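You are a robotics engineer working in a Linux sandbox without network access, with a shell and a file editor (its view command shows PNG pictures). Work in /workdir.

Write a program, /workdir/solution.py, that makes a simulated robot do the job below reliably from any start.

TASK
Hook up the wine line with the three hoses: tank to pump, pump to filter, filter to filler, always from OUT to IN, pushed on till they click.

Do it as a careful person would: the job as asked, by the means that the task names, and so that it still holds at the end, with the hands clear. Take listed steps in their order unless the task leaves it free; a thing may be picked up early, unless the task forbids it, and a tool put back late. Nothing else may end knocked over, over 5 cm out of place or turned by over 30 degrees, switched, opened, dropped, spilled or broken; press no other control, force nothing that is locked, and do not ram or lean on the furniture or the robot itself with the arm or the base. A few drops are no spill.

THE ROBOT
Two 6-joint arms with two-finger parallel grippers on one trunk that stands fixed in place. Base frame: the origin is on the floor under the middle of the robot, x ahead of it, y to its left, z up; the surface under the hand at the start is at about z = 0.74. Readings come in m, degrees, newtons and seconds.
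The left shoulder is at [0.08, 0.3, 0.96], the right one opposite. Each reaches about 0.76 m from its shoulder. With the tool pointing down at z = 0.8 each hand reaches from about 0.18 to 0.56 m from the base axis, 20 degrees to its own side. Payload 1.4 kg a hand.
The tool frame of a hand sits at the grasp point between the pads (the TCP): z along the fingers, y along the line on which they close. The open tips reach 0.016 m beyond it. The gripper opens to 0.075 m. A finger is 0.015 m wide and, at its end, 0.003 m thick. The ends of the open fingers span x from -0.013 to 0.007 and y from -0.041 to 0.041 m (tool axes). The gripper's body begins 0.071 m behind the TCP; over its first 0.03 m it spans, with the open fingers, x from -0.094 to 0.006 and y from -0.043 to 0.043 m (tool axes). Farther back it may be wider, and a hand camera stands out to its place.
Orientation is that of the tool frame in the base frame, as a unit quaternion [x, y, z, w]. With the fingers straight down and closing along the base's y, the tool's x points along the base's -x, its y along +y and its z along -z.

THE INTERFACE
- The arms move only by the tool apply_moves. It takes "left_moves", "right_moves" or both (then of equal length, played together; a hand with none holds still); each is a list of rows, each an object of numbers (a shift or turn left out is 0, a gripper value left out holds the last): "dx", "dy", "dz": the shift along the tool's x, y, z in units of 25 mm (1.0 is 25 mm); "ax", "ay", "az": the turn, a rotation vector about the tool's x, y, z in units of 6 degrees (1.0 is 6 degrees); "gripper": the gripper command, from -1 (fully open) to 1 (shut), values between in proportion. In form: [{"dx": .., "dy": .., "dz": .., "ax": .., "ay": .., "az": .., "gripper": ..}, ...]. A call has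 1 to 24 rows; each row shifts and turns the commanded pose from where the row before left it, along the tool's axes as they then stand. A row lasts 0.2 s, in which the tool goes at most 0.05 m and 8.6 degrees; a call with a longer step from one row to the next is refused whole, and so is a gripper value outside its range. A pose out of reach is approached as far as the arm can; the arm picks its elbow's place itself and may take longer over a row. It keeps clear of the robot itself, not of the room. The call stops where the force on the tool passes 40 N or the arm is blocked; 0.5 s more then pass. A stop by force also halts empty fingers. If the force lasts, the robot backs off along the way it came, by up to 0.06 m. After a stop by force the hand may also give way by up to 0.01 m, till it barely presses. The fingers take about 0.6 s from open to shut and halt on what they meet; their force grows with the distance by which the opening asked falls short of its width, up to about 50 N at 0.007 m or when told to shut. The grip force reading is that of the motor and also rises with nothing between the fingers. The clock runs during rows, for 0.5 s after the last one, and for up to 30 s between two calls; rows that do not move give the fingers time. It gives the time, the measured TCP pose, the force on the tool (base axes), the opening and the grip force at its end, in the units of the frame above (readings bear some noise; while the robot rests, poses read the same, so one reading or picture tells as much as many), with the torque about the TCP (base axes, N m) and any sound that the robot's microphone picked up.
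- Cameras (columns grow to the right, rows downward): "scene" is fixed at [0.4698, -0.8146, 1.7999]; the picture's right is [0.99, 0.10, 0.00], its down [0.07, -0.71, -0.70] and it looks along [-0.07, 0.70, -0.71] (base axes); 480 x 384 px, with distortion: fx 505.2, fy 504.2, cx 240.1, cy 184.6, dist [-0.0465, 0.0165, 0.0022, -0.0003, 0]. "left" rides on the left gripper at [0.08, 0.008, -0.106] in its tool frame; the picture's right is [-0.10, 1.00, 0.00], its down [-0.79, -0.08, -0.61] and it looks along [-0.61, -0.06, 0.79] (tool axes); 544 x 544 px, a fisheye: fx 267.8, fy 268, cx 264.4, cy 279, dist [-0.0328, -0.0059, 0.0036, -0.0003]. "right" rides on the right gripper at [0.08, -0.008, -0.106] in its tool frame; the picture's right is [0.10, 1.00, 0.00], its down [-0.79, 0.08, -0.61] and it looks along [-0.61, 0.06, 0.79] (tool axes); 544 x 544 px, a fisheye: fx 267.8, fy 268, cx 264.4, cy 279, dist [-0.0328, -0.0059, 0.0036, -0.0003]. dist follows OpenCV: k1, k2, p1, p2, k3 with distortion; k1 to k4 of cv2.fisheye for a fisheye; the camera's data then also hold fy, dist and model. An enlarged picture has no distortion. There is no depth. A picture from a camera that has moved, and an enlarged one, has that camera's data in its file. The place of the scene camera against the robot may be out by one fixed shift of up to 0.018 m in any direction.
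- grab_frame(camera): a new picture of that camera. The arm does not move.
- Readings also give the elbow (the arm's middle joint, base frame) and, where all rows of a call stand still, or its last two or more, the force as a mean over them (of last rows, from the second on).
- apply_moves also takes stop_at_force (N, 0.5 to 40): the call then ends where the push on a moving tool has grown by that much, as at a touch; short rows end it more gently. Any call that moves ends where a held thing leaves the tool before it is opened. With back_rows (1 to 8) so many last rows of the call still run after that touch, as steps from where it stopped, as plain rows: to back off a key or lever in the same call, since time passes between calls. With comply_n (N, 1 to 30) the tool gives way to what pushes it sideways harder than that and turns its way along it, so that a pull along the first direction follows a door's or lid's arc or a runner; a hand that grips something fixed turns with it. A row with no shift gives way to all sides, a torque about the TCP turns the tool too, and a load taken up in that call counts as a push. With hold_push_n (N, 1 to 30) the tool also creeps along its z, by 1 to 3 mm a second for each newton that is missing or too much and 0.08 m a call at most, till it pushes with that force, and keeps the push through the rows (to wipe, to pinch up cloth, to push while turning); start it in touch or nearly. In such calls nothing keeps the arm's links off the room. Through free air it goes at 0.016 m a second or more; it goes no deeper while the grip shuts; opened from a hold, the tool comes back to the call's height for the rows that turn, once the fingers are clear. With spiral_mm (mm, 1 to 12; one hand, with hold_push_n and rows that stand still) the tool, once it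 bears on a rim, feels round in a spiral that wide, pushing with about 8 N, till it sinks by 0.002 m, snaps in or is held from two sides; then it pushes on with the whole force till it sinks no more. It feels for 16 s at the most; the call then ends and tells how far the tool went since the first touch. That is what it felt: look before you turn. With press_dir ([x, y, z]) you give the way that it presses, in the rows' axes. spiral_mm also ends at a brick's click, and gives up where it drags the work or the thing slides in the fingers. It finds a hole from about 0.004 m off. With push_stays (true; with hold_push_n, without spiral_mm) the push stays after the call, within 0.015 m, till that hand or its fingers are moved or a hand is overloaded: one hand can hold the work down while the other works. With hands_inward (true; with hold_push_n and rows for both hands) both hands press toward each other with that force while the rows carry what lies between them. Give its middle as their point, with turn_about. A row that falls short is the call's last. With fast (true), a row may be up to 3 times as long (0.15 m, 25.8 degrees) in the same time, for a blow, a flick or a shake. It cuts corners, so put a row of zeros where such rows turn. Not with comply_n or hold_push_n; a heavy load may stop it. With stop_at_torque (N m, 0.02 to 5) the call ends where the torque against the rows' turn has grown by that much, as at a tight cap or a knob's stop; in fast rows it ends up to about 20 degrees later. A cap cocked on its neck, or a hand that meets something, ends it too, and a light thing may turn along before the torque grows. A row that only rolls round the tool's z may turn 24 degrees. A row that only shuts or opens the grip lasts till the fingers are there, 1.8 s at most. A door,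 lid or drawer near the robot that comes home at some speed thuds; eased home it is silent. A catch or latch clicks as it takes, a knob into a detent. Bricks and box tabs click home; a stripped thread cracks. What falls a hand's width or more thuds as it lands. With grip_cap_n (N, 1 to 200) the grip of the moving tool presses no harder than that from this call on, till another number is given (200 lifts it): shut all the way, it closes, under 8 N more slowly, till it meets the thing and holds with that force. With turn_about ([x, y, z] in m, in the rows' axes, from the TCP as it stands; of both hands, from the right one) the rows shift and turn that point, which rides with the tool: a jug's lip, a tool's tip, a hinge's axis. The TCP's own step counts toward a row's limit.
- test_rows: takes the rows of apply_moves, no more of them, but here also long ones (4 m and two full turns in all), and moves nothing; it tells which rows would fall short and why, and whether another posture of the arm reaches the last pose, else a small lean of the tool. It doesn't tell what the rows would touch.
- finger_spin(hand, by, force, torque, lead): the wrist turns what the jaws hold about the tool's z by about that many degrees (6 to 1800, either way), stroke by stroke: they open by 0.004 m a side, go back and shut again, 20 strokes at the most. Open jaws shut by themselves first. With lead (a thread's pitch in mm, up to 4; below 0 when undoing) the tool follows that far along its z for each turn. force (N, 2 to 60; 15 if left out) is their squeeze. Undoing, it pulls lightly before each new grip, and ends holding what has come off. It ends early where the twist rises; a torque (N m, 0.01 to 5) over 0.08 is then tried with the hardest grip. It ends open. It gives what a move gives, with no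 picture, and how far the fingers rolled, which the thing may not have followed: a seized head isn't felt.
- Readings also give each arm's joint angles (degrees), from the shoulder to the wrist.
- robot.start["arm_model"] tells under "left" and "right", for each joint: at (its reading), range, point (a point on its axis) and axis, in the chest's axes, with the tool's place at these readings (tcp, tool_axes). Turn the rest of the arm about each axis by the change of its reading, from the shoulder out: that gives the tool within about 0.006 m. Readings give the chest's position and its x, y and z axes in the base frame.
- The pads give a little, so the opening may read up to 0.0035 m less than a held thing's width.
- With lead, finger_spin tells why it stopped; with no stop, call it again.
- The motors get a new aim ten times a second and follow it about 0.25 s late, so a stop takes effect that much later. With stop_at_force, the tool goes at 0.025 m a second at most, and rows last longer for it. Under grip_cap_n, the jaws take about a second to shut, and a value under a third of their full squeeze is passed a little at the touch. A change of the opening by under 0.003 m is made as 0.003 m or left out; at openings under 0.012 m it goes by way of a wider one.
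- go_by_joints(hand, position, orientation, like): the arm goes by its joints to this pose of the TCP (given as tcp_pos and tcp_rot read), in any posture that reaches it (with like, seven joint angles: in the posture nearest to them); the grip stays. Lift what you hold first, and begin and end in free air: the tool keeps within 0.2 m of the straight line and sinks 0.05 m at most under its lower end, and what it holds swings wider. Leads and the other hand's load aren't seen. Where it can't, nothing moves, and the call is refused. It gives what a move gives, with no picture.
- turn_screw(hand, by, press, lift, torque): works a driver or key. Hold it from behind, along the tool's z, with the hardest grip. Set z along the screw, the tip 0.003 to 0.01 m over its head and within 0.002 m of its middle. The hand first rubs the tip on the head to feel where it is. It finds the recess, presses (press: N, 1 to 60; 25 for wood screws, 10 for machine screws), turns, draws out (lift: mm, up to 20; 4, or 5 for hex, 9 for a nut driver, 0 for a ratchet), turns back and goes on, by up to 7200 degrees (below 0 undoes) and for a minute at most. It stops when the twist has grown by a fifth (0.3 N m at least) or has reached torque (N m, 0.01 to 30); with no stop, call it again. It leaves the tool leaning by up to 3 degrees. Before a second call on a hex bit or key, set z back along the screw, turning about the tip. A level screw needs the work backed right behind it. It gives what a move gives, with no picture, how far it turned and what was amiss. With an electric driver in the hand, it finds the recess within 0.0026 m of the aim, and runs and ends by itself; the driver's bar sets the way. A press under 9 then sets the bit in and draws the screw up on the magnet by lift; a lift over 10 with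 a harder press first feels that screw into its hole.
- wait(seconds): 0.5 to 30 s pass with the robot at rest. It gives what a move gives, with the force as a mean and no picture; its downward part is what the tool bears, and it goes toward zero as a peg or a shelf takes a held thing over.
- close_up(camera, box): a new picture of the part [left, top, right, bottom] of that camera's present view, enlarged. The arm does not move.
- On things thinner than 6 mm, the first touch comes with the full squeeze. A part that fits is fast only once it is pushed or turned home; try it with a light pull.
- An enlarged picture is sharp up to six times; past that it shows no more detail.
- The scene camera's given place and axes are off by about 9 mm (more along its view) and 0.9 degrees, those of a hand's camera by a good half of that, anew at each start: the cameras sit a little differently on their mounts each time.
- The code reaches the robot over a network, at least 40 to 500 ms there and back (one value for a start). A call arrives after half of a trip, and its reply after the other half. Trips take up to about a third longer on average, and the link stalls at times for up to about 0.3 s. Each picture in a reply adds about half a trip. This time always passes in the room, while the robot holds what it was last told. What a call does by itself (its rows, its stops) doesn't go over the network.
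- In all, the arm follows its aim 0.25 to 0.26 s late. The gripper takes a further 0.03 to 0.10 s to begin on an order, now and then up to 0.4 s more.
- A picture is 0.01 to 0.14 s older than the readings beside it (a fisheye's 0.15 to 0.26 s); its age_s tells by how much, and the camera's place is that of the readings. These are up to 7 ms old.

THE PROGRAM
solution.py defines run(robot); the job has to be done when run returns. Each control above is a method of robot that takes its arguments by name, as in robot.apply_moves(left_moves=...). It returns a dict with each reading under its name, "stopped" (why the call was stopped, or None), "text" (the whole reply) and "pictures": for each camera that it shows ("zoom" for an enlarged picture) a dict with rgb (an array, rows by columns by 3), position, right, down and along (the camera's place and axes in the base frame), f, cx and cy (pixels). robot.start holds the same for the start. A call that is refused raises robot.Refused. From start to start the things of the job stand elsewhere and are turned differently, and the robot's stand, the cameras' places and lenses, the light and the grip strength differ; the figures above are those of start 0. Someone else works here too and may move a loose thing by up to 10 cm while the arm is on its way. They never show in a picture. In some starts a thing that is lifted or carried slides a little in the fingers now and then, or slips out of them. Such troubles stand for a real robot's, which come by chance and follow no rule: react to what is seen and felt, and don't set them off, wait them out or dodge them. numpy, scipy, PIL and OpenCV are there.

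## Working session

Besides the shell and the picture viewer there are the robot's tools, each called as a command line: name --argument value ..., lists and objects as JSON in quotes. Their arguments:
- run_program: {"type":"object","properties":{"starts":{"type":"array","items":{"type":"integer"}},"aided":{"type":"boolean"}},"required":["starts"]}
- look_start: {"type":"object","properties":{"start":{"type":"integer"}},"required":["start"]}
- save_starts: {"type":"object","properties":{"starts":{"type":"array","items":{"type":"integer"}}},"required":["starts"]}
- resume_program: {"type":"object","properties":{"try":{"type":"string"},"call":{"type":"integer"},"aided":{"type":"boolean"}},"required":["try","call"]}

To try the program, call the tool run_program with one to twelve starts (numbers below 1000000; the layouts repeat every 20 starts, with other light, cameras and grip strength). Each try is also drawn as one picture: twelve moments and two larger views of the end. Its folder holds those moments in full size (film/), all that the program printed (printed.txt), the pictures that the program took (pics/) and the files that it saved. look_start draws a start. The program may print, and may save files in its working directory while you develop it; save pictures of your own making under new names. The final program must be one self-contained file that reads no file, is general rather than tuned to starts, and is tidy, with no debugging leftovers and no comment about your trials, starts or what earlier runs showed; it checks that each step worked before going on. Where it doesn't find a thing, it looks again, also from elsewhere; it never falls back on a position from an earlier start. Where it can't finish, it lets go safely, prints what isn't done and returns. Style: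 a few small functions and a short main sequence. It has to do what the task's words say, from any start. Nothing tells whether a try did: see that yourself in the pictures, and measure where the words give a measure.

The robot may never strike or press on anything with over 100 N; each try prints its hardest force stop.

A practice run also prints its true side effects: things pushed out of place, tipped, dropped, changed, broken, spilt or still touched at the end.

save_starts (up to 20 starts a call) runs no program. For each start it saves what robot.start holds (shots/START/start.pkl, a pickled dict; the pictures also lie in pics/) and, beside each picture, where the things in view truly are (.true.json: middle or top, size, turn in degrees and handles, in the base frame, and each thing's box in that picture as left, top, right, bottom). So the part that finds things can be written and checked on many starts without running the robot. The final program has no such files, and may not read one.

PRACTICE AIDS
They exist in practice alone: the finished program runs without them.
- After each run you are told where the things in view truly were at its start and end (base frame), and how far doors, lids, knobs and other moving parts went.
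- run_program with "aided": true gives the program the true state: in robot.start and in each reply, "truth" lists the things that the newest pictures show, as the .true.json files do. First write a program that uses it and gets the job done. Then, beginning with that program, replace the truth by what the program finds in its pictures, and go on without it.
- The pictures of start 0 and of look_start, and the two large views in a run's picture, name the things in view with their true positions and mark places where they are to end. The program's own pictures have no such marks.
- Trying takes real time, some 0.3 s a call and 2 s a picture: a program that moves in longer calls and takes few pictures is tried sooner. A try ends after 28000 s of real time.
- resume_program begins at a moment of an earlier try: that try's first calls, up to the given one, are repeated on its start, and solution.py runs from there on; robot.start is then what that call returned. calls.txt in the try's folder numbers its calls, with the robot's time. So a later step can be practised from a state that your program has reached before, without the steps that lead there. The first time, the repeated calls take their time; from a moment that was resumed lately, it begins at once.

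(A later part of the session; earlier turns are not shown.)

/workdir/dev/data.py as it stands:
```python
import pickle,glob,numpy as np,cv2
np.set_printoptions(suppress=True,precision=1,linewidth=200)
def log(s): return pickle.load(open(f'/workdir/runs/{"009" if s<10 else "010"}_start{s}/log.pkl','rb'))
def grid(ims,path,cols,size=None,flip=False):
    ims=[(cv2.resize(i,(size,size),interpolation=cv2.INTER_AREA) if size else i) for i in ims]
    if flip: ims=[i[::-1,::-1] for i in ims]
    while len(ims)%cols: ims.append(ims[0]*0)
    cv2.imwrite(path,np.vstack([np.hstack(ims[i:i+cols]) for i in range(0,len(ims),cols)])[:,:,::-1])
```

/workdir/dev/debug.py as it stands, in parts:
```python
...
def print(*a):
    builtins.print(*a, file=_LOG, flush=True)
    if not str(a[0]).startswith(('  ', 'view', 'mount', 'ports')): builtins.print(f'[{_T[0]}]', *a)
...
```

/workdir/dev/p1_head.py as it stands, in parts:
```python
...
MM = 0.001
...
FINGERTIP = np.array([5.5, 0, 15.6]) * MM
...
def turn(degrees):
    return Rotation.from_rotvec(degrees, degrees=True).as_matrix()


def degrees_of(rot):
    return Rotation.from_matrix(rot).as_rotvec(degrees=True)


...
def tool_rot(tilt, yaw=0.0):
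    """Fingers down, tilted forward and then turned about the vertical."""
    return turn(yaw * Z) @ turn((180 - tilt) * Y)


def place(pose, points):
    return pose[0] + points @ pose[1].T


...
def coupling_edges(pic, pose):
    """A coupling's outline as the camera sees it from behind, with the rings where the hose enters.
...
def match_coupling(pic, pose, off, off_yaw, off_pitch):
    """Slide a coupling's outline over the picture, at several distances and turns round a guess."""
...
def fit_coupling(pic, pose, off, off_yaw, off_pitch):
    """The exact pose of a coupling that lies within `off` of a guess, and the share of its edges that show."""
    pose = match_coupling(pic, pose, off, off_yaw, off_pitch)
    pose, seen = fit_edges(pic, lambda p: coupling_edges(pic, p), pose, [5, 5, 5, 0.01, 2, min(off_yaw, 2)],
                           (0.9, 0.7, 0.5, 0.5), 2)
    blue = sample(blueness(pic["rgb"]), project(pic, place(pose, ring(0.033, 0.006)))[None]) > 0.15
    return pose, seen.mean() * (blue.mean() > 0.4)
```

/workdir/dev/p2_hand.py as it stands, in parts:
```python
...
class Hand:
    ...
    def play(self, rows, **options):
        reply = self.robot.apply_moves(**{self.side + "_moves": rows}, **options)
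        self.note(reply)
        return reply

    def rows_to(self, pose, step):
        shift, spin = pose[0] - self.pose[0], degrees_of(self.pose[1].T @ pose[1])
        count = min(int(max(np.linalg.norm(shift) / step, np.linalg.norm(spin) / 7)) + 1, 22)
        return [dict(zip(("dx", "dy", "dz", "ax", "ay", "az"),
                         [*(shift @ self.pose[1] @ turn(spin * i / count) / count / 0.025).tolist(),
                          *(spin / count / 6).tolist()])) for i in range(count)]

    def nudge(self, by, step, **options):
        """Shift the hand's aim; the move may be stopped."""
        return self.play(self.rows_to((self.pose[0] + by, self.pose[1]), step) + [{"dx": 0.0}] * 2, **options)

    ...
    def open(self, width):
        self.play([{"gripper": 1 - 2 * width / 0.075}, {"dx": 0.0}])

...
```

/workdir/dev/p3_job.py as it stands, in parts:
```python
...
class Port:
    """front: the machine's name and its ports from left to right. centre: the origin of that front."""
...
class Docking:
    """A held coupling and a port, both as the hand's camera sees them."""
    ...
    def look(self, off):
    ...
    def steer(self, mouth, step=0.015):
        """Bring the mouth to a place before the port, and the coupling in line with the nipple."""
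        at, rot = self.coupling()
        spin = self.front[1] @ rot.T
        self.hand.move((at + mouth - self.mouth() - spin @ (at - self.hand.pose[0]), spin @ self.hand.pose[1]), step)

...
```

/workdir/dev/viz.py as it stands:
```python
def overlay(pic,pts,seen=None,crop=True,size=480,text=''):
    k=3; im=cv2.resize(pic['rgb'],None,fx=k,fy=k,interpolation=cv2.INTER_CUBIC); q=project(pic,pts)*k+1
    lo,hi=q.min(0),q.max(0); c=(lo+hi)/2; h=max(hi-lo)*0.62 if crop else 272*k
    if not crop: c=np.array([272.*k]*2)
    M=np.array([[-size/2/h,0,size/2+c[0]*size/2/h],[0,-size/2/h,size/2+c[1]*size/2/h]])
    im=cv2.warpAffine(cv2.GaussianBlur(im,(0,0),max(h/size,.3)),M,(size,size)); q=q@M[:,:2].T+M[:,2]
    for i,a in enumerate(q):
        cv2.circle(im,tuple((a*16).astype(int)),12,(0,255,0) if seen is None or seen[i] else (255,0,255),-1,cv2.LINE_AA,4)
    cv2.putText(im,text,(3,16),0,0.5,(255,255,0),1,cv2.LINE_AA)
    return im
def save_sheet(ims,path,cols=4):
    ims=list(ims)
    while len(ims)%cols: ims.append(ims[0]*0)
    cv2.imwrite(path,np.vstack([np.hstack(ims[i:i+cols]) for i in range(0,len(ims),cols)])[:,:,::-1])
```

View /workdir/runs/012_start1/fits.png

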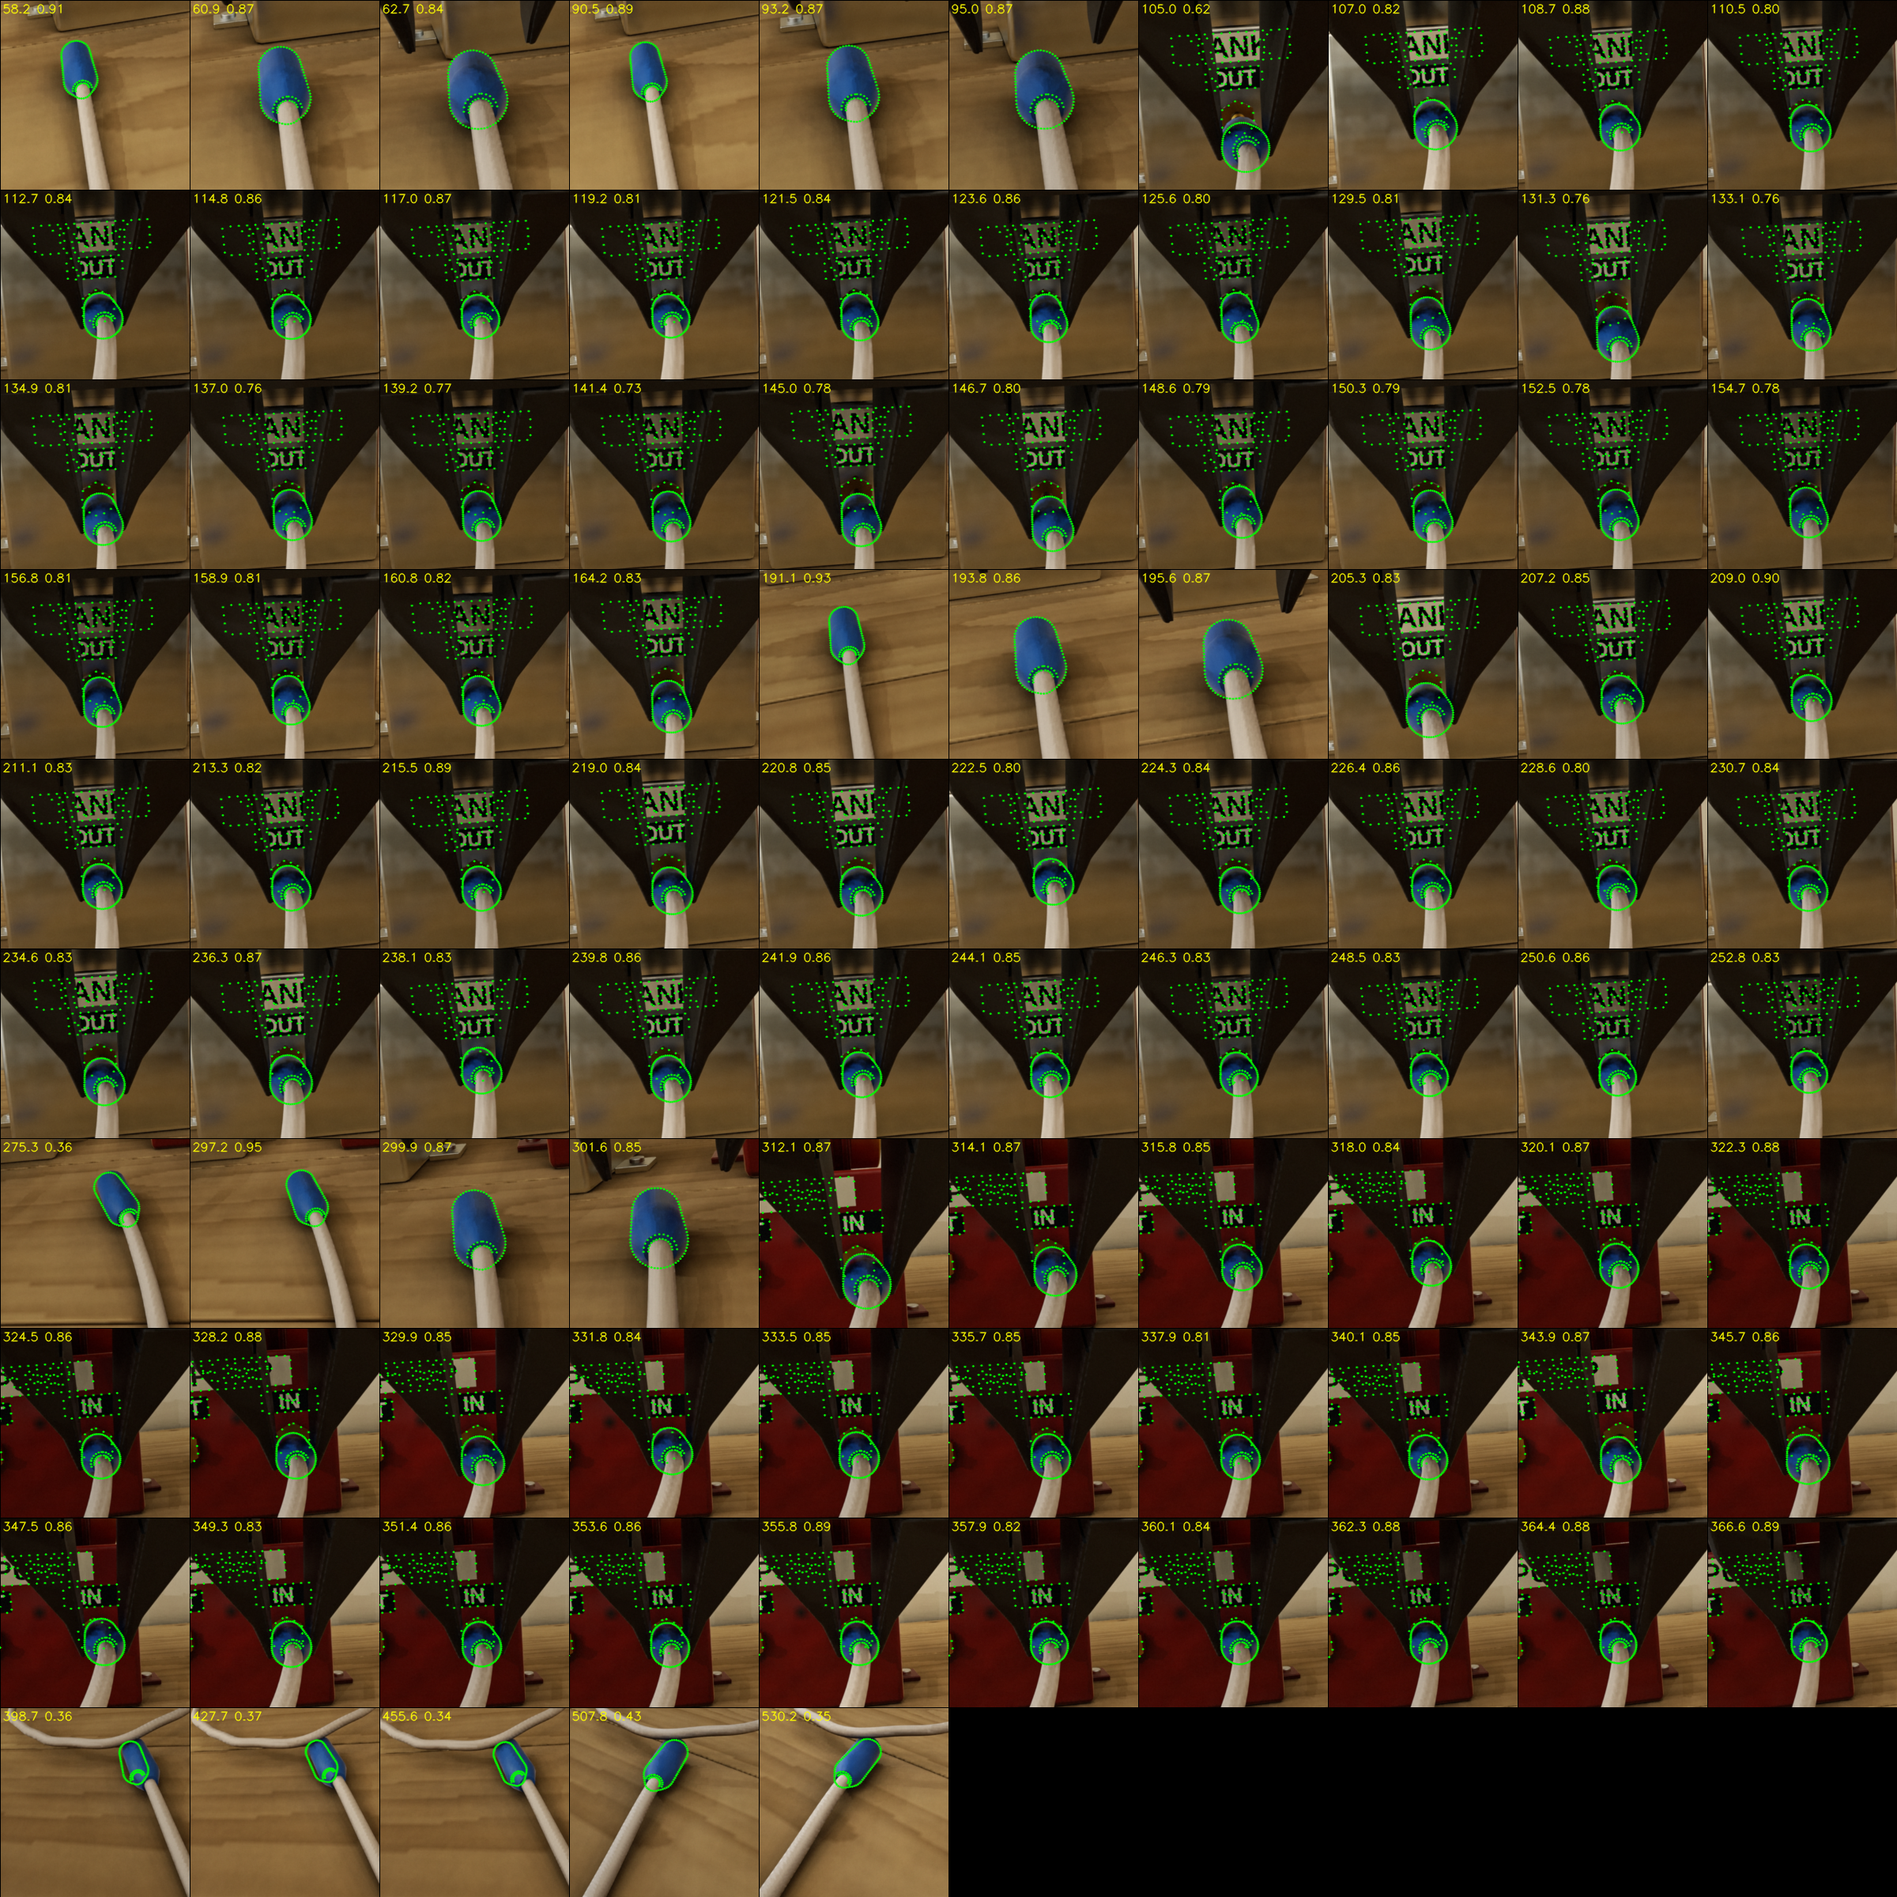

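```bash
cd /workdir && sed -n '/t=262.0/,$p' runs/012_start1/log.txt | cut -c1-175 | awk '!/dock/ || (++n>2 && n<32)' | sed 's/held.*F \[/F [/' | head -75; grep -n -E "^(5[0-9]|1[0-9][0-9]|2[0-9][0-9]) (11[0-2]|20[7-9]|21[01]|31[4-8])\." runs/012_start1/calls.txt | cut -d: -f2
```

```text
view t=262.0 [(0, [322, 114], 28, 1, 16, 260), (1, [398, -40], 24, 0, 16, 105), (2, [428, 156], 16, 3, 12, 249), (3, [524, 284], 0, 2, 13, 40), (4, [358, -172], -4, 5, 20, 383
  fronts [('PUMP', 0.99, [514, 60, 807], [-3.9, -3.6, 4.3])]
  coupling t=275.3 [448.9 150.5 759. ] [ 0.7 -2.8 24.8] moved [  2.6 -10.8  10.1] 0.36
PUMP IN: the coupling is not where it was
  fronts [('TANK', 0.97, [521, 282, 801], [0.5, -3.2, 4.3])]
  fronts [('PUMP', 0.98, [537, 78, 799], [0.5, -3.1, 4.3])]
view t=283.5 [(0, [322, 112], 24, 3, 17, 280), (1, [426, 156], 16, 2, 11, 251), (2, [522, 280], 0, 1, 11, 41), (3, [398, -40], 28, 0, 18, 103), (4, [360, -174], -8, 5, 22, 395
  fronts [('PUMP', 0.99, [514, 60, 807], [-3.9, -3.6, 4.3])]
  coupling t=297.2 [446.9 148.5 760.9] [ 0.6 -3.1 19.4] moved [  2.6 -12.7  12. ] 0.95
  coupling t=299.9 [444.9 146.5 759.5] [ 0.8 -3.7 18.9] moved [-2.  -2.1 -1.4] 0.87
  coupling t=301.6 [443.6 148.4 759.1] [ 0.8 -3.7 19.1] moved [-1.3  2.  -0.4] 0.85
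  dock t=315.8 mouth [-25.2  -0.6  -0.1] rot [-0.2  0.1 -0. ] F [-4.   3.5  1.9]
  dock t=318.0 mouth [-20.3  -0.7   1.2] rot [-0.4 -0.4  0.1] F [-3.6  3.2  1.4]
  dock t=320.1 mouth [-18.7  -0.4  -0.1] rot [0.2 0.2 0.1] F [-7.7  3.9  5.1]
  dock t=322.3 mouth [-18.8  -0.4  -0.1] rot [ 0.9  1.  -0.3] F [-11.8   4.5   8.9]
  dock t=324.5 mouth [-18.5  -0.3  -0.2] rot [ 1.3  1.2 -0.3] F [-16.1   3.2  12.4]
  dock t=328.2 mouth [-21.1   1.3  -2.3] rot [ 0.2 -0.  -0.3] F [ 3.5 -3.1 -1.5]
  dock t=329.9 mouth [-36.1   0.5  -1.3] rot [-0.1  0.4 -0.2] F [ 3.4 -3.2 -2.5]
  dock t=331.8 mouth [-25.6  -2.1   3.8] rot [-0.6 -0.6  0.3] F [-3.9  3.5  1.4]
  dock t=333.5 mouth [-23.7   0.1   0.7] rot [ 0.  -0.2  0.2] F [-3.7  3.1  1.2]
  dock t=335.7 mouth [-20.4   0.1  -0.3] rot [0.2 0.  0.3] F [-3.2  2.6  1.2]
  dock t=337.9 mouth [-19.1  -0.3  -0.3] rot [0.5 0.4 0.1] F [-7.8  4.6  5.8]
  dock t=340.1 mouth [-18.8  -0.3  -0.3] rot [1.1 0.8 0.1] F [-13.    4.2   9.3]
  dock t=343.9 mouth [-23.2   2.8  -4.4] rot [ 0.6  0.  -0. ] F [ 4.  -3.5 -2.8]
  dock t=345.7 mouth [-35.9   1.2   0.2] rot [ 0.1  0.4 -0.3] F [ 3.8 -3.3 -2.5]
  dock t=347.5 mouth [-26.3  -3.6   3.5] rot [-0.5 -0.5  0.3] F [-3.9  3.5  1.5]
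  dock t=349.3 mouth [-22.6  -0.4   1. ] rot [-0.1 -0.1  0.5] F [-3.5  3.   1.6]
  dock t=351.4 mouth [-18.7  -0.2   0.7] rot [-0.2 -0.3  0.6] F [-3.7  3.   1.3]
  dock t=353.6 mouth [-16.6  -0.    0.5] rot [0.1 0.  0.4] F [-7.8  3.7  4.8]
  dock t=355.8 mouth [-15.5  -0.    0.4] rot [0.5 0.4 0.3] F [-9.4  3.5  7.2]
  dock t=357.9 mouth [-13.1  -0.    0.5] rot [0.9 0.8 0.2] F [-12.4   4.1   9.5]
  dock t=360.1 mouth [-11.4  -0.1   0.4] rot [1.5 0.8 0.1] F [-16.1   4.9  13.1]
  dock t=362.3 mouth [-10.9  -0.1   0.3] rot [ 1.9  1.7 -0.2] F [-19.    4.7  16. ]
  dock t=364.4 mouth [-7.9 -0.1  0.3] rot [ 2.1  1.7 -0.3] F [-19.6   3.7  18.2]
  ! t=366.6 left stopped=None heard=snap F=[-21.2, 3.3, 18.4]
  dock t=366.6 mouth [-6.4 -0.2  0.2] rot [ 2.3  2.1 -0.5] F [-21.4   4.3  18. ]
  fronts [('PUMP', 0.95, [518, 80, 803], [2.4, -1.9, -0.7])]
  fronts [('FILTER', 0.97, [516, -141, 793], [2.3, -2.1, -0.8])]
view t=381.1 [(0, [338, -342], -4, 1, 21, 380), (1, [356, -172], -4, 0, 21, 388), (2, [396, -38], 28, 3, 7, 389), (3, [318, 114], 28, 2, 7, 211), (4, [522, 48], 0, 5, 28, 157)
  fronts [('PUMP', 0.95, [514, 60, 806], [-3.9, -3.7, 4.4])]
  coupling t=398.7 [360.8 109.2 743.7] [-1.1  4.7 24.8] moved [ 26.  -13.7  -5.2] 0.36
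PUMP OUT: the coupling is not where it was
  fronts [('PUMP', 0.94, [517, 80, 801], [2.6, -1.7, -0.8])]
  fronts [('FILTER', 0.97, [514, -140, 791], [2.4, -1.9, -0.9])]
view t=410.1 [(0, [338, -342], -4, 1, 22, 380), (1, [356, -172], -4, 0, 22, 388), (2, [396, -40], 24, 3, 7, 394), (3, [318, 112], 24, 2, 7, 235), (4, [520, 42], -4, 5, 25, 222
  fronts [('PUMP', 0.95, [514, 62, 806], [-3.9, -3.7, 4.5])]
  coupling t=427.7 [362.5 109.3 742.1] [-0.8  3.1 29.2] moved [ 27.1 -10.5  -6.8] 0.37
PUMP OUT: the coupling is not where it was
  fronts [('PUMP', 0.95, [520, 77, 803], [2.2, -1.9, -0.8])]
  fronts [('FILTER', 0.97, [517, -143, 795], [2.1, -2.2, -0.9])]
view t=438.8 [(0, [356, -172], -4, 1, 21, 390), (1, [338, -342], -4, 0, 22, 379), (2, [396, -40], 24, 3, 11, 390), (3, [320, 112], 24, 2, 11, 227), (4, [520, 50], -4, 5, 24, 1
  fronts [('PUMP', 0.96, [514, 61, 806], [-3.9, -3.5, 4.5])]
  coupling t=455.6 [360.6 107.8 743.5] [-0.9  3.6 28.5] moved [ 23.3 -12.   -5.4] 0.34
PUMP OUT: the coupling is not where it was
  fronts [('PUMP', 0.94, [518, 79, 802], [2.4, -1.9, -0.8])]
  fronts [('FILTER', 0.97, [516, -141, 793], [2.3, -2.0, -0.9])]
view t=467.0 [(0, [338, -342], -4, 2, 22, 383), (1, [396, -40], 24, 3, 7, 395), (2, [356, -172], -4, 0, 22, 392), (3, [318, 114], 28, 1, 7, 245), (4, [520, 46], -4, 5, 25, 162
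FILTER IN: no coupling for FILTER IN in sight
  fronts [('PUMP', 0.95, [516, 81, 802], [2.5, -1.7, -0.6])]
  fronts [('FILTER', 0.97, [514, -139, 792], [2.3, -1.9, -0.7])]
view t=475.0 [(0, [338, -342], -4, 1, 22, 380), (1, [356, -172], -4, 0, 21, 388), (2, [396, -40], 24, 3, 6, 390), (3, [318, 112], 24, 2, 7, 235), (4, [522, 46], 0, 5, 27, 154)
FILTER IN: no coupling for FILTER IN in sight
  fronts [('PUMP', 0.95, [520, 78, 804], [2.2, -2.0, -0.7])]
  fronts [('FILTER', 0.97, [517, -142, 796], [2.2, -2.3, -0.7])]
view t=483.3 [(0, [396, -40], 24, 3, 10, 395), (1, [340, -344], -8, 2, 20, 390), (2, [356, -172], -4, 1, 21, 390), (3, [318, 114], 28, 0, 10, 221), (4, [520, 52], -4, 5, 25, 2
FILTER IN: no coupling for FILTER IN in sight
  fronts [('FILTER', 0.97, [524, -152, 800], [0.8, -2.8, -0.5])]
  fronts [('FILLER', 0.98, [522, -357, 797], [0.6, -2.7, -0.7])]
view t=492.3 [(0, [342, -340], -4, 2, 17, 385), (1, [322, 118], 24, 3, 21, 279), (2, [358, -170], -4, 0, 17, 393), (3, [398, -36], 28, 1, 21, 391), (4, [522, 76], 0, 5, 30, 38
  fronts [('FILTER', 1.0, [512, -149, 802], [2.2, -3.1, -0.5])]
  coupling t=507.8 [336.4 134.9 758.3] [ 0.2 -1.2 23.1] moved [-3.   9.2  9.4] 0.43
FILTER OUT: the coupling is not where it was
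  fronts [('FILTER', 0.95, [523, -149, 799], [1.1, -2.7, -0.4])]
  fronts [('FILLER', 0.98, [521, -354, 796], [0.9, -2.5, -0.6])]
view t=515.7 [(0, [398, -36], 28, 3, 21, 388), (1, [342, -342], -8, 2, 19, 393), (2, [358, -170], -4, 1, 18, 395), (3, [320, 118], 28, 0, 21, 297), (4, [520, 70], 0, 5, 27, 35
156 207.2 s apply_moves
157 207.4 s close_up
158 209.0 s apply_moves
159 209.2 s close_up
160 211.1 s apply_moves
161 211.3 s close_up
244 314.1 s apply_moves
245 314.2 s close_up
246 315.8 s apply_moves
247 316.0 s close_up
248 318.0 s apply_moves
249 318.2 s close_up
```

```bash
cd /workdir/dev && cat > t6.py <<'E'
from data import *
import json,time
exec(open('p1_head.py').read()+open('viz.py').read())
def load(run,t):
    n=[l.split()[0] for l in open(f'../runs/{run}/calls.txt') if 'close_up' in l and abs(float(l.split()[1])-t-0.2)<0.35][0]
    return n
import os
print(sorted(os.listdir('../runs/012_start1/pics'))[:8],len(os.listdir('../runs/012_start1/pics')))
print([load('012_start1',t) for t in (275.3,398.7,427.7,507.8)])
E
python3 t6.py; ls ../runs/012_start1/pics | tail -4; cat ../runs/012_start1/pics/$(ls ../runs/012_start1/pics | grep json | tail -1)
```

```text
['000_left.json', '000_left.png', '000_right.json', '000_right.png', '000_scene.json', '000_scene.png', '003_zoom.json', '003_zoom.png'] 402
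['217', '313', '330', '384']
475_zoom.json
475_zoom.png
476_zoom.json
476_zoom.png
{"position": [0.2277, -0.3004, 1.123], "right": [-0.0887, 0.9957, -0.0257], "down": [0.6755, 0.0791, 0.7331], "along": [0.732, 0.0477, -0.6797], "f": 260.7, "cx": 558.8, "cy": 558.8, "age_s": 0.206}
```

```bash
cd /workdir/dev && cat >> data.py <<'E'
import json,os
def zoom_at(run,t):
    calls=[float(l.split()[1]) for l in open(f'/workdir/runs/{run}/calls.txt') if 'close_up' in l]
    k=int(np.argmin([abs(c-t-0.2) for c in calls])); f=sorted(glob.glob(f'/workdir/runs/{run}/pics/*_zoom.png'),key=lambda s:int(os.path.basename(s).split('_')[0]))[k]
    p={a:(np.array(b) if isinstance(b,list) else b) for a,b in json.load(open(f[:-3]+'json')).items()}; p['rgb']=cv2.imread(f)[:,:,::-1].copy(); return p
E
cat > t6.py <<'E'
from data import *
import time
exec(open('p1_head.py').read()+open('viz.py').read())
ims=[]
for t,g,yaw in ((275.3,[446.3,161.3,749],16),(398.7,[334.8,122.9,749],28),(427.7,[335.4,119.8,749],24),(507.8,[339.4,125.7,749],24)):
    pic=zoom_at('012_start1',t); guess=np.array(g)*MM,turn(yaw*Z)
    m=match_coupling(pic,guess,0.022,12,4); p,s=fit_coupling(pic,guess,0.022,12,4); p2,s2=fit_coupling(pic,p,0.008,3,4)
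    print(m[0]*1000,degrees_of(m[1]),p[0]*1000,degrees_of(p[1]),s,'again',p2[0]*1000,degrees_of(p2[1]),s2,pic['f'],pic['cx'],pic['cy'])
    ims+=[overlay(pic,place(q,coupling_edges(pic,q)[0]),crop=False,size=400) for q in (guess,m)]
save_sheet(ims,'../view/s.png',4)
E
python3 t6.py
```

```text
[461.6 154.2 753.8] [ 0.4 -2.  23.5] [456.6 151.5 758. ] [ 0.8 -3.4 19.9] 0.7135416666666666 again [452.4 150.5 760.3] [ 0.8 -3.5 19.4] 0.859375 910.0 284.3 663.5
[362.7 112.5 744.5] [-1.1  3.9 30.5] [363.1 112.1 744.4] [-1.1  3.9 29.1] 0.296875 again [348.8 102.9 752.9] [-0.4  1.7 29.4] 0.6770833333333334 679.4 156.5 696.8
[361.6 110.8 745.1] [-1.   3.9 29. ] [359.9 110.4 746. ] [-1.   3.9 28.8] 0.3473684210526316 again [346.7 102.5 755.7] [ 0.2 -0.3 30. ] 0.8421052631578947 647.5 157.5 694.8
[340.4 132.7 759.2] [ 0.   0.  21.5] [340.8 133.3 759.1] [ 0.2 -0.8 21.6] 0.3958333333333333 again [335.2 129.9 764.4] [ 0.5 -3.1 25.7] 0.828125 800.3 -0.8 664.4
```

View /workdir/view/s.png

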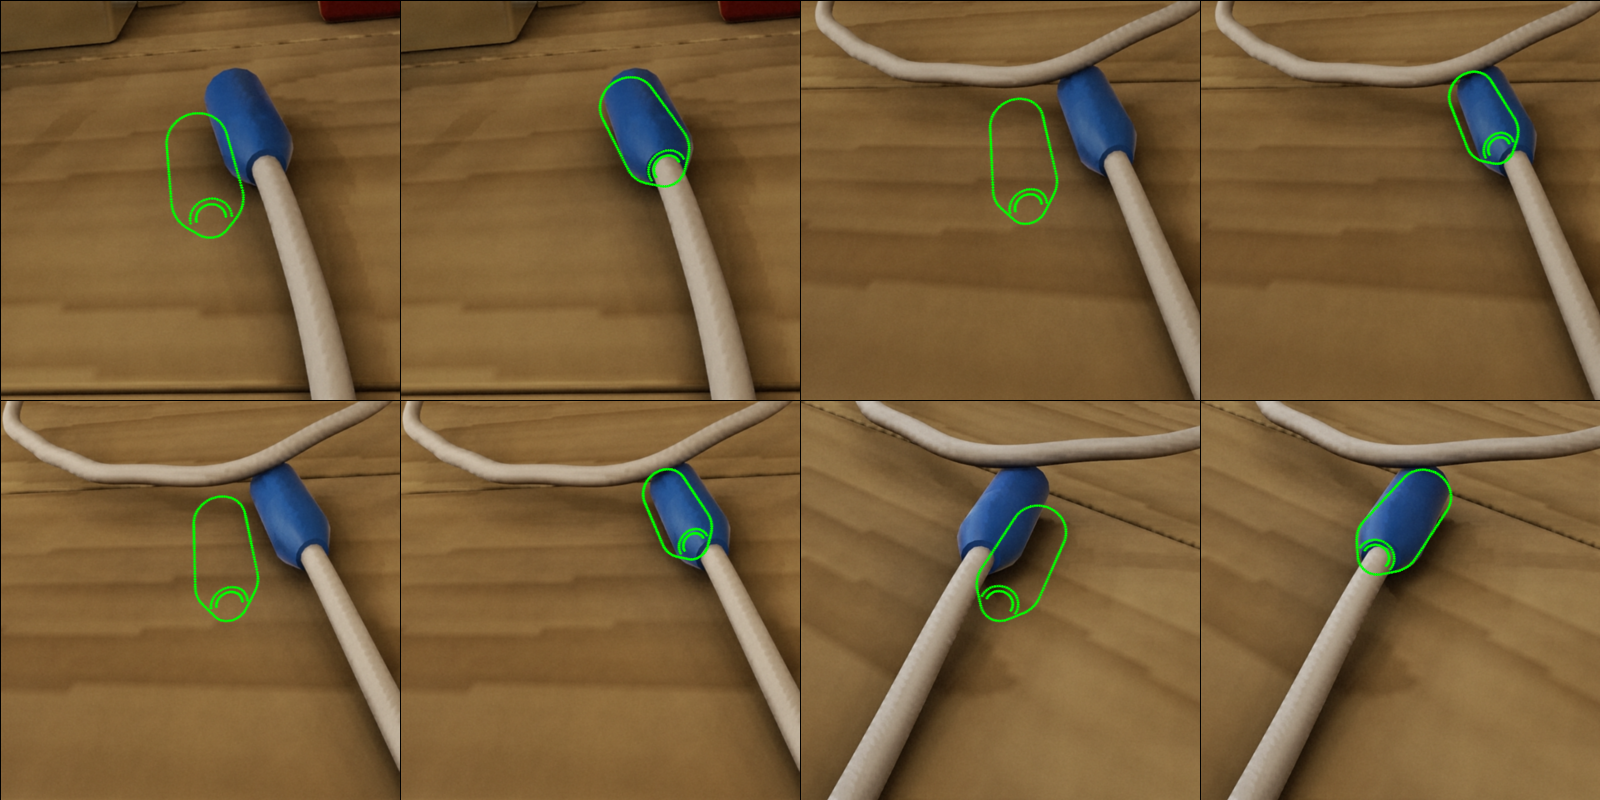

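```bash
cd /workdir/dev && python3 - <<'E'
t=open('p1_head.py').read()
t=t.replace('''    pose = match_coupling(pic, pose, off, off_yaw, off_pitch)
''','''    while off > 0.009:
        pose, off, off_yaw = match_coupling(pic, pose, off, off_yaw, off_pitch), 0.55 * off, 0.7 * off_yaw
    pose = match_coupling(pic, pose, off, off_yaw, off_pitch)
''')
open('p1_head.py','w').write(t)
E
cat > resume_head.py <<'E'

def restore(robot, side, mount, front, word, centre, seen, rot, held):
    start = dict(robot.start); start['pictures'] = robot.grab_frame(camera=side)['pictures']
    class R: pass
    r = R(); r.start = start; r.apply_moves = robot.apply_moves; r.close_up = robot.close_up
    h = Hand(r, side); h.mount = np.array(mount) * MM, h.mount[1]; h.dbg = robot.start
    d = Docking.__new__(Docking); d.hand, d.port = h, Port(front, word, np.array(centre) * MM)
    d.front = np.array(seen) * MM, turn(rot); d.held = FINGERTIP + np.array(held) * MM @ tool_rot(45), tool_rot(45).T
    d.look(0.012); return h, d
E
cat > exp4.py <<'E'

def _run(robot):
    h, d = restore(robot, 'left', [83.8, 7, -111], ('TANK', ('OUT',)), 'OUT', [512, 263, 790], [514, 275, 803], [-1.6, -3.9, 4.7], [20.1, 0.3, 6.7])
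    def aim(y, z):
        d.steer(np.array([-0.030, y * MM, z * MM]), 0.004); d.look(0.008)
        for x in (-0.025, -0.023):
            d.steer(np.array([x, y * MM, z * MM])); d.look(0.006)
    def txt(r): print('  TEXT', r['text'].split('left_tcp')[0][:300].replace('\n', ' / '), [(k, v) for k, v in r.items() if 'left' not in k and 'right' not in k and 'chest' not in k and k not in ('text', 'pictures', 'truth')])
    print('  == spiral')
    aim(1.5, -1.0)
    r = h.play([{'dx': 0.0}] * 4, hold_push_n=22, spiral_mm=3, press_dir=(X @ h.pose[1]).tolist()); txt(r); d.look(0.012)
    print('  == comply')
    aim(0, 1.2)
    for i in range(4):
        r = h.nudge(0.010 * X, 0.002, comply_n=2); txt(r); d.look(0.008)
        if r.get('heard') or r['stopped']: break
    print('  == own')
    aim(0, 1.2); R0 = h.pose[1]; F0 = np.array(h.dbg['left_mean force']); F = F0
    for i in range(16):
        side = np.clip((F - F0 - [0, 0, 2]) * [0, 0.2, 0.2], -2.5, 2.5) * MM
        r = h.play(h.rows_to((h.pose[0] + 0.003 * X + side, R0), 0.002) + [{'dx': 0.0}] * 2); F = np.array(r.get('left_mean force', r['left_ft_force'])); d.look(0.008)
        if r.get('heard') or r['stopped']: break
E
cat p1_head.py p1b_tips.py p1c_map.py p2_hand.py p3_job.py viz.py debug.py resume_head.py exp4.py > ../solution.py
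```

```text
(no output)
```

resume_program --try "runs/012_start1" --call 158 --aided true

```text
start 1: the program ran to its end; ended at 271 s after 58 calls; force stops 3, the hardest at 54 N; side effects: wl hose0 a is still touched; picture: runs/013_start1/film.png
truly, at the start (base frame, m): wine hose middle [0.315, 0.252, 0.745]; hose coupling middle [0.433, 0.326, 0.749], turned -95.0 degrees; hose coupling middle [0.418, 0.157, 0.749], turned -95.0 degrees; wine hose middle [0.257, -0.017, 0.744]; hose coupling middle [0.319, 0.109, 0.749], turned -64.0 degrees; hose coupling middle [0.395, -0.043, 0.749], turned -64.0 degrees; wine hose middle [0.236, -0.248, 0.744]; hose coupling middle [0.355, -0.176, 0.749], turned -96.0 degrees; hose coupling middle [0.338, -0.344, 0.749], turned -96.0 degrees
truly, at the end (base frame, m): wine hose middle [0.346, 0.217, 0.756]; hose coupling middle [0.484, 0.27, 0.79], turned -90.0 degrees; hose coupling middle [0.427, 0.139, 0.749], turned -86.0 degrees; wine hose middle [0.257, -0.017, 0.744]; hose coupling middle [0.319, 0.109, 0.749], turned -64.0 degrees; hose coupling middle [0.395, -0.043, 0.749], turned -64.0 degrees; wine hose middle [0.236, -0.248, 0.744]; hose coupling middle [0.355, -0.176, 0.749], turned -96.0 degrees; hose coupling middle [0.338, -0.344, 0.749], turned -96.0 degrees
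[270.3] real 107
```

```bash
cd /workdir && cat > dev/lg.sh <<'E'
#!/bin/bash
# compact log
sed -E 's/ +/ /g; s/\[ /[/g; s/ n [0-9]+ \[[^]]*\]//; s/the commanded pose is now the measured one//' /workdir/runs/$1/log.txt | cut -c1-${2:-230}
E
chmod +x dev/lg.sh; dev/lg.sh 013_start1 330
```

```text
 dock t=0.0 mouth [-25.1 -0.1 0.1] rot [0. -0. 0.1] held [19.9 0.3 6.8] [0. 0.6 -0.2] 0.82 F [-3.6 -0.1 1.7]
 == spiral
 dock t=211.4 mouth [-31.1 1.9 -7.3] rot [0.4 4.4 -0. ] held [20.9 0.2 4. ] [0. 4.2 -0.1] 0.61 F [3.8 -1.2 -3.4]
 dock t=213.2 mouth [-24.7 1.9 3. ] rot [-0.2 -3.9 -0.5] held [20.4 0.1 6.5] [0. 0.3 -0.3] 0.86 F [0. 0.4 2.8]
 dock t=214.9 mouth [-23.4 1.4 0.6] rot [0.3 -0.4 -0.2] held [19.9 -0.1 6.6] [0. 0.6 -0.3] 0.83 F [-2.6 0.3 -0.4]
 ! t=219.0 left stopped=stopped in row 4 (left hand): the force on the tool passed its limit at 54 N (the readings are from after the stop);  heard=None F=[-10.6, -3.6, 8.2]
 TEXT clock: 219.0 / [('stopped', 'stopped in row 4 (left hand): the force on the tool passed its limit at 54 N (the readings are from after the stop); '), ('clock', 219.0), ('stops so far', '3, the hardest at 54 N')]
 dock t=219.0 mouth [-10.8 0.2 -2.2] rot [1. 10.3 0.6] held [20.4 0.1 4.1] [0. 4.2 -0.1] 0.59 F [-13.9 0.3 8.5]
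 == comply
 dock t=221.8 mouth [-27.9 2.7 -1.3] rot [0. -4. -0.8] held [20.6 -0.1 6.4] [0. 0.2 -0.3] 0.83 F [2.4 -0.2 -2. ]
 dock t=223.6 mouth [-24.8 1.2 1.9] rot [0.2 0.1 -0.2] held [19.9 -0.1 6.5] [0. 0.6 -0.3] 0.77 F [-0.1 0.7 -3.3]
 dock t=225.4 mouth [-21.4 -0.7 0.9] rot [-0.1 3.4 -0. ] held [20.9 0. 4.3] [0. 4. -0.3] 0.61 F [-2. 0.7 2.6]
 TEXT clock: 228.2 / [('stopped', None), ('clock', 228.2), ('stops so far', '3, the hardest at 54 N')]
 dock t=228.2 mouth [-17.1 0.1 0.6] rot [0.2 0.6 0.4] held [19.9 0.2 6.6] [0. 0.5 -0.2] 0.85 F [-8.9 0.7 5.3]
 TEXT clock: 230.9 / [('stopped', None), ('clock', 230.9), ('stops so far', '3, the hardest at 54 N')]
 dock t=230.9 mouth [-12.1 0.1 0.5] rot [0.5 1.6 0.6] held [20. 0.1 6.5] [0. 0.4 -0.3] 0.87 F [-10.9 -0.1 10.6]
 TEXT clock: 233.7 / [('stopped', None), ('clock', 233.7), ('stops so far', '3, the hardest at 54 N')]
 dock t=233.7 mouth [-10.4 0.1 0.4] rot [0.7 3. 0.6] held [20. 0.3 6.6] [0. 0.4 -0.2] 0.82 F [-10. 0.1 8.7]
 ! t=236.4 left stopped=None heard=snap F=[-3.6, -0.1, 4.1]
 TEXT clock: 236.4 / [('stopped', None), ('clock', 236.4), ('heard', 'snap'), ('stops so far', '3, the hardest at 54 N')]
 dock t=236.4 mouth [-7.8 0.1 0.2] rot [1. 3.9 0.7] held [19.9 0.1 6.8] [0. 0.3 -0.3] 0.86 F [-8.1 -0.2 7. ]
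 == own
 ! t=239.1 left stopped=None heard=pop F=[10.2, 0.1, -12.1]
 dock t=239.1 mouth [-19.4 0.2 1.4] rot [-0.8 -1.6 -0.2] held [19.8 -0.2 6.5] [0. 0.6 -0.3] 0.88 F [10.2 -0.6 -12.4]
 dock t=240.9 mouth [-21.8 -0.5 6. ] rot [-0.2 -1.3 -0.1] held [20.1 0.1 6.6] [0. 0.5 -0.3] 0.86 F [2.6 0.2 -4.1]
 dock t=242.6 mouth [-21.5 -0.6 3.2] rot [-0.2 3. -0.1] held [20.4 0.1 4.2] [0. 4.1 -0.3] 0.6 F [-4.8 1.1 1.7]
 dock t=244.7 mouth [-20. -0.8 0.4] rot [-0.1 3.5 -0.1] held [20.8 0.2 4.2] [0. 4.1 -0.3] 0.65 F [-5. 0.5 0.8]
 dock t=246.7 mouth [-19.5 -0.2 1.4] rot [0.1 0.2 0.1] held [19.9 0.4 6.6] [0. 0.6 -0.1] 0.86 F [-4.8 0.9 1.7]
 dock t=248.7 mouth [-16.5 0.1 0.5] rot [0.1 -0.5 0.1] held [20.2 0.4 6.4] [0. 0.4 -0.2] 0.86 F [-5.5 0. 6.3]
 dock t=250.6 mouth [-15.2 0.1 0.5] rot [0.2 -0.4 0.1] held [19.9 -0. 6.6] [0. 0.6 -0.3] 0.81 F [-9. 0.5 5.8]
 dock t=252.6 mouth [-13.4 0.1 0.6] rot [-0.1 -0.5 0.1] held [19.9 0.4 6.5] [0. 0.6 -0.1] 0.84 F [-11.9 0.2 7. ]
 dock t=254.6 mouth [-12.8 0.1 0.6] rot [-0.4 0.1 -0.2] held [19.8 0.2 6.8] [0. 0.5 -0.2] 0.81 F [-14.5 0.8 8.3]
 dock t=256.6 mouth [-11.9 0.1 0.5] rot [-0.3 0.1 -0.3] held [20. 0.5 6.6] [0. 0.5 -0.2] 0.86 F [-14.6 1.1 12.8]
 dock t=258.6 mouth [-11.7 0.1 0.5] rot [-0.1 -0.1 -0.2] held [19.9 -0.2 6.6] [0. 0.5 -0.4] 0.86 F [-16.4 1.6 12.9]
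 dock t=260.5 mouth [-11.3 0.1 0.5] rot [-0. 0.2 -0.1] held [20. 0.4 6.9] [0. 0.3 -0.2] 0.89 F [-14.5 0.8 14. ]
 dock t=262.5 mouth [-10.9 0.1 0.5] rot [0.1 -0.1 -0.1] held [19.9 0.2 6.7] [0. 0.4 -0.2] 0.87 F [-17.4 0.8 16.8]
 dock t=264.4 mouth [-11. 0.1 0.5] rot [0.1 -0.2 -0.1] held [20. 0.2 7. ] [0. 0.2 -0.2] 0.87 F [-20.2 1.1 13.8]
 dock t=266.4 mouth [-10. 0.1 0.5] rot [-0. -0.5 -0.1] held [20.2 0.5 6.8] [0. 0.1 -0.2] 0.88 F [-18.4 1. 14.5]
 dock t=268.4 mouth [-8.7 0.1 0.5] rot [0.1 -0.5 -0. ] held [20. -0.1 6.8] [0. 0.2 -0.3] 0.85 F [-16.5 0.7 9.1]
 ! t=270.3 left stopped=None heard=snap F=[-20.4, 0.4, 10.5]
 dock t=270.3 mouth [-8.2 0.1 0.5] rot [-0.4 -0.2 -0.2] held [19.9 -0. 6.5] [0. 0.4 -0.3] 0.85 F [-20.4 0.6 9.2]
real 107
```

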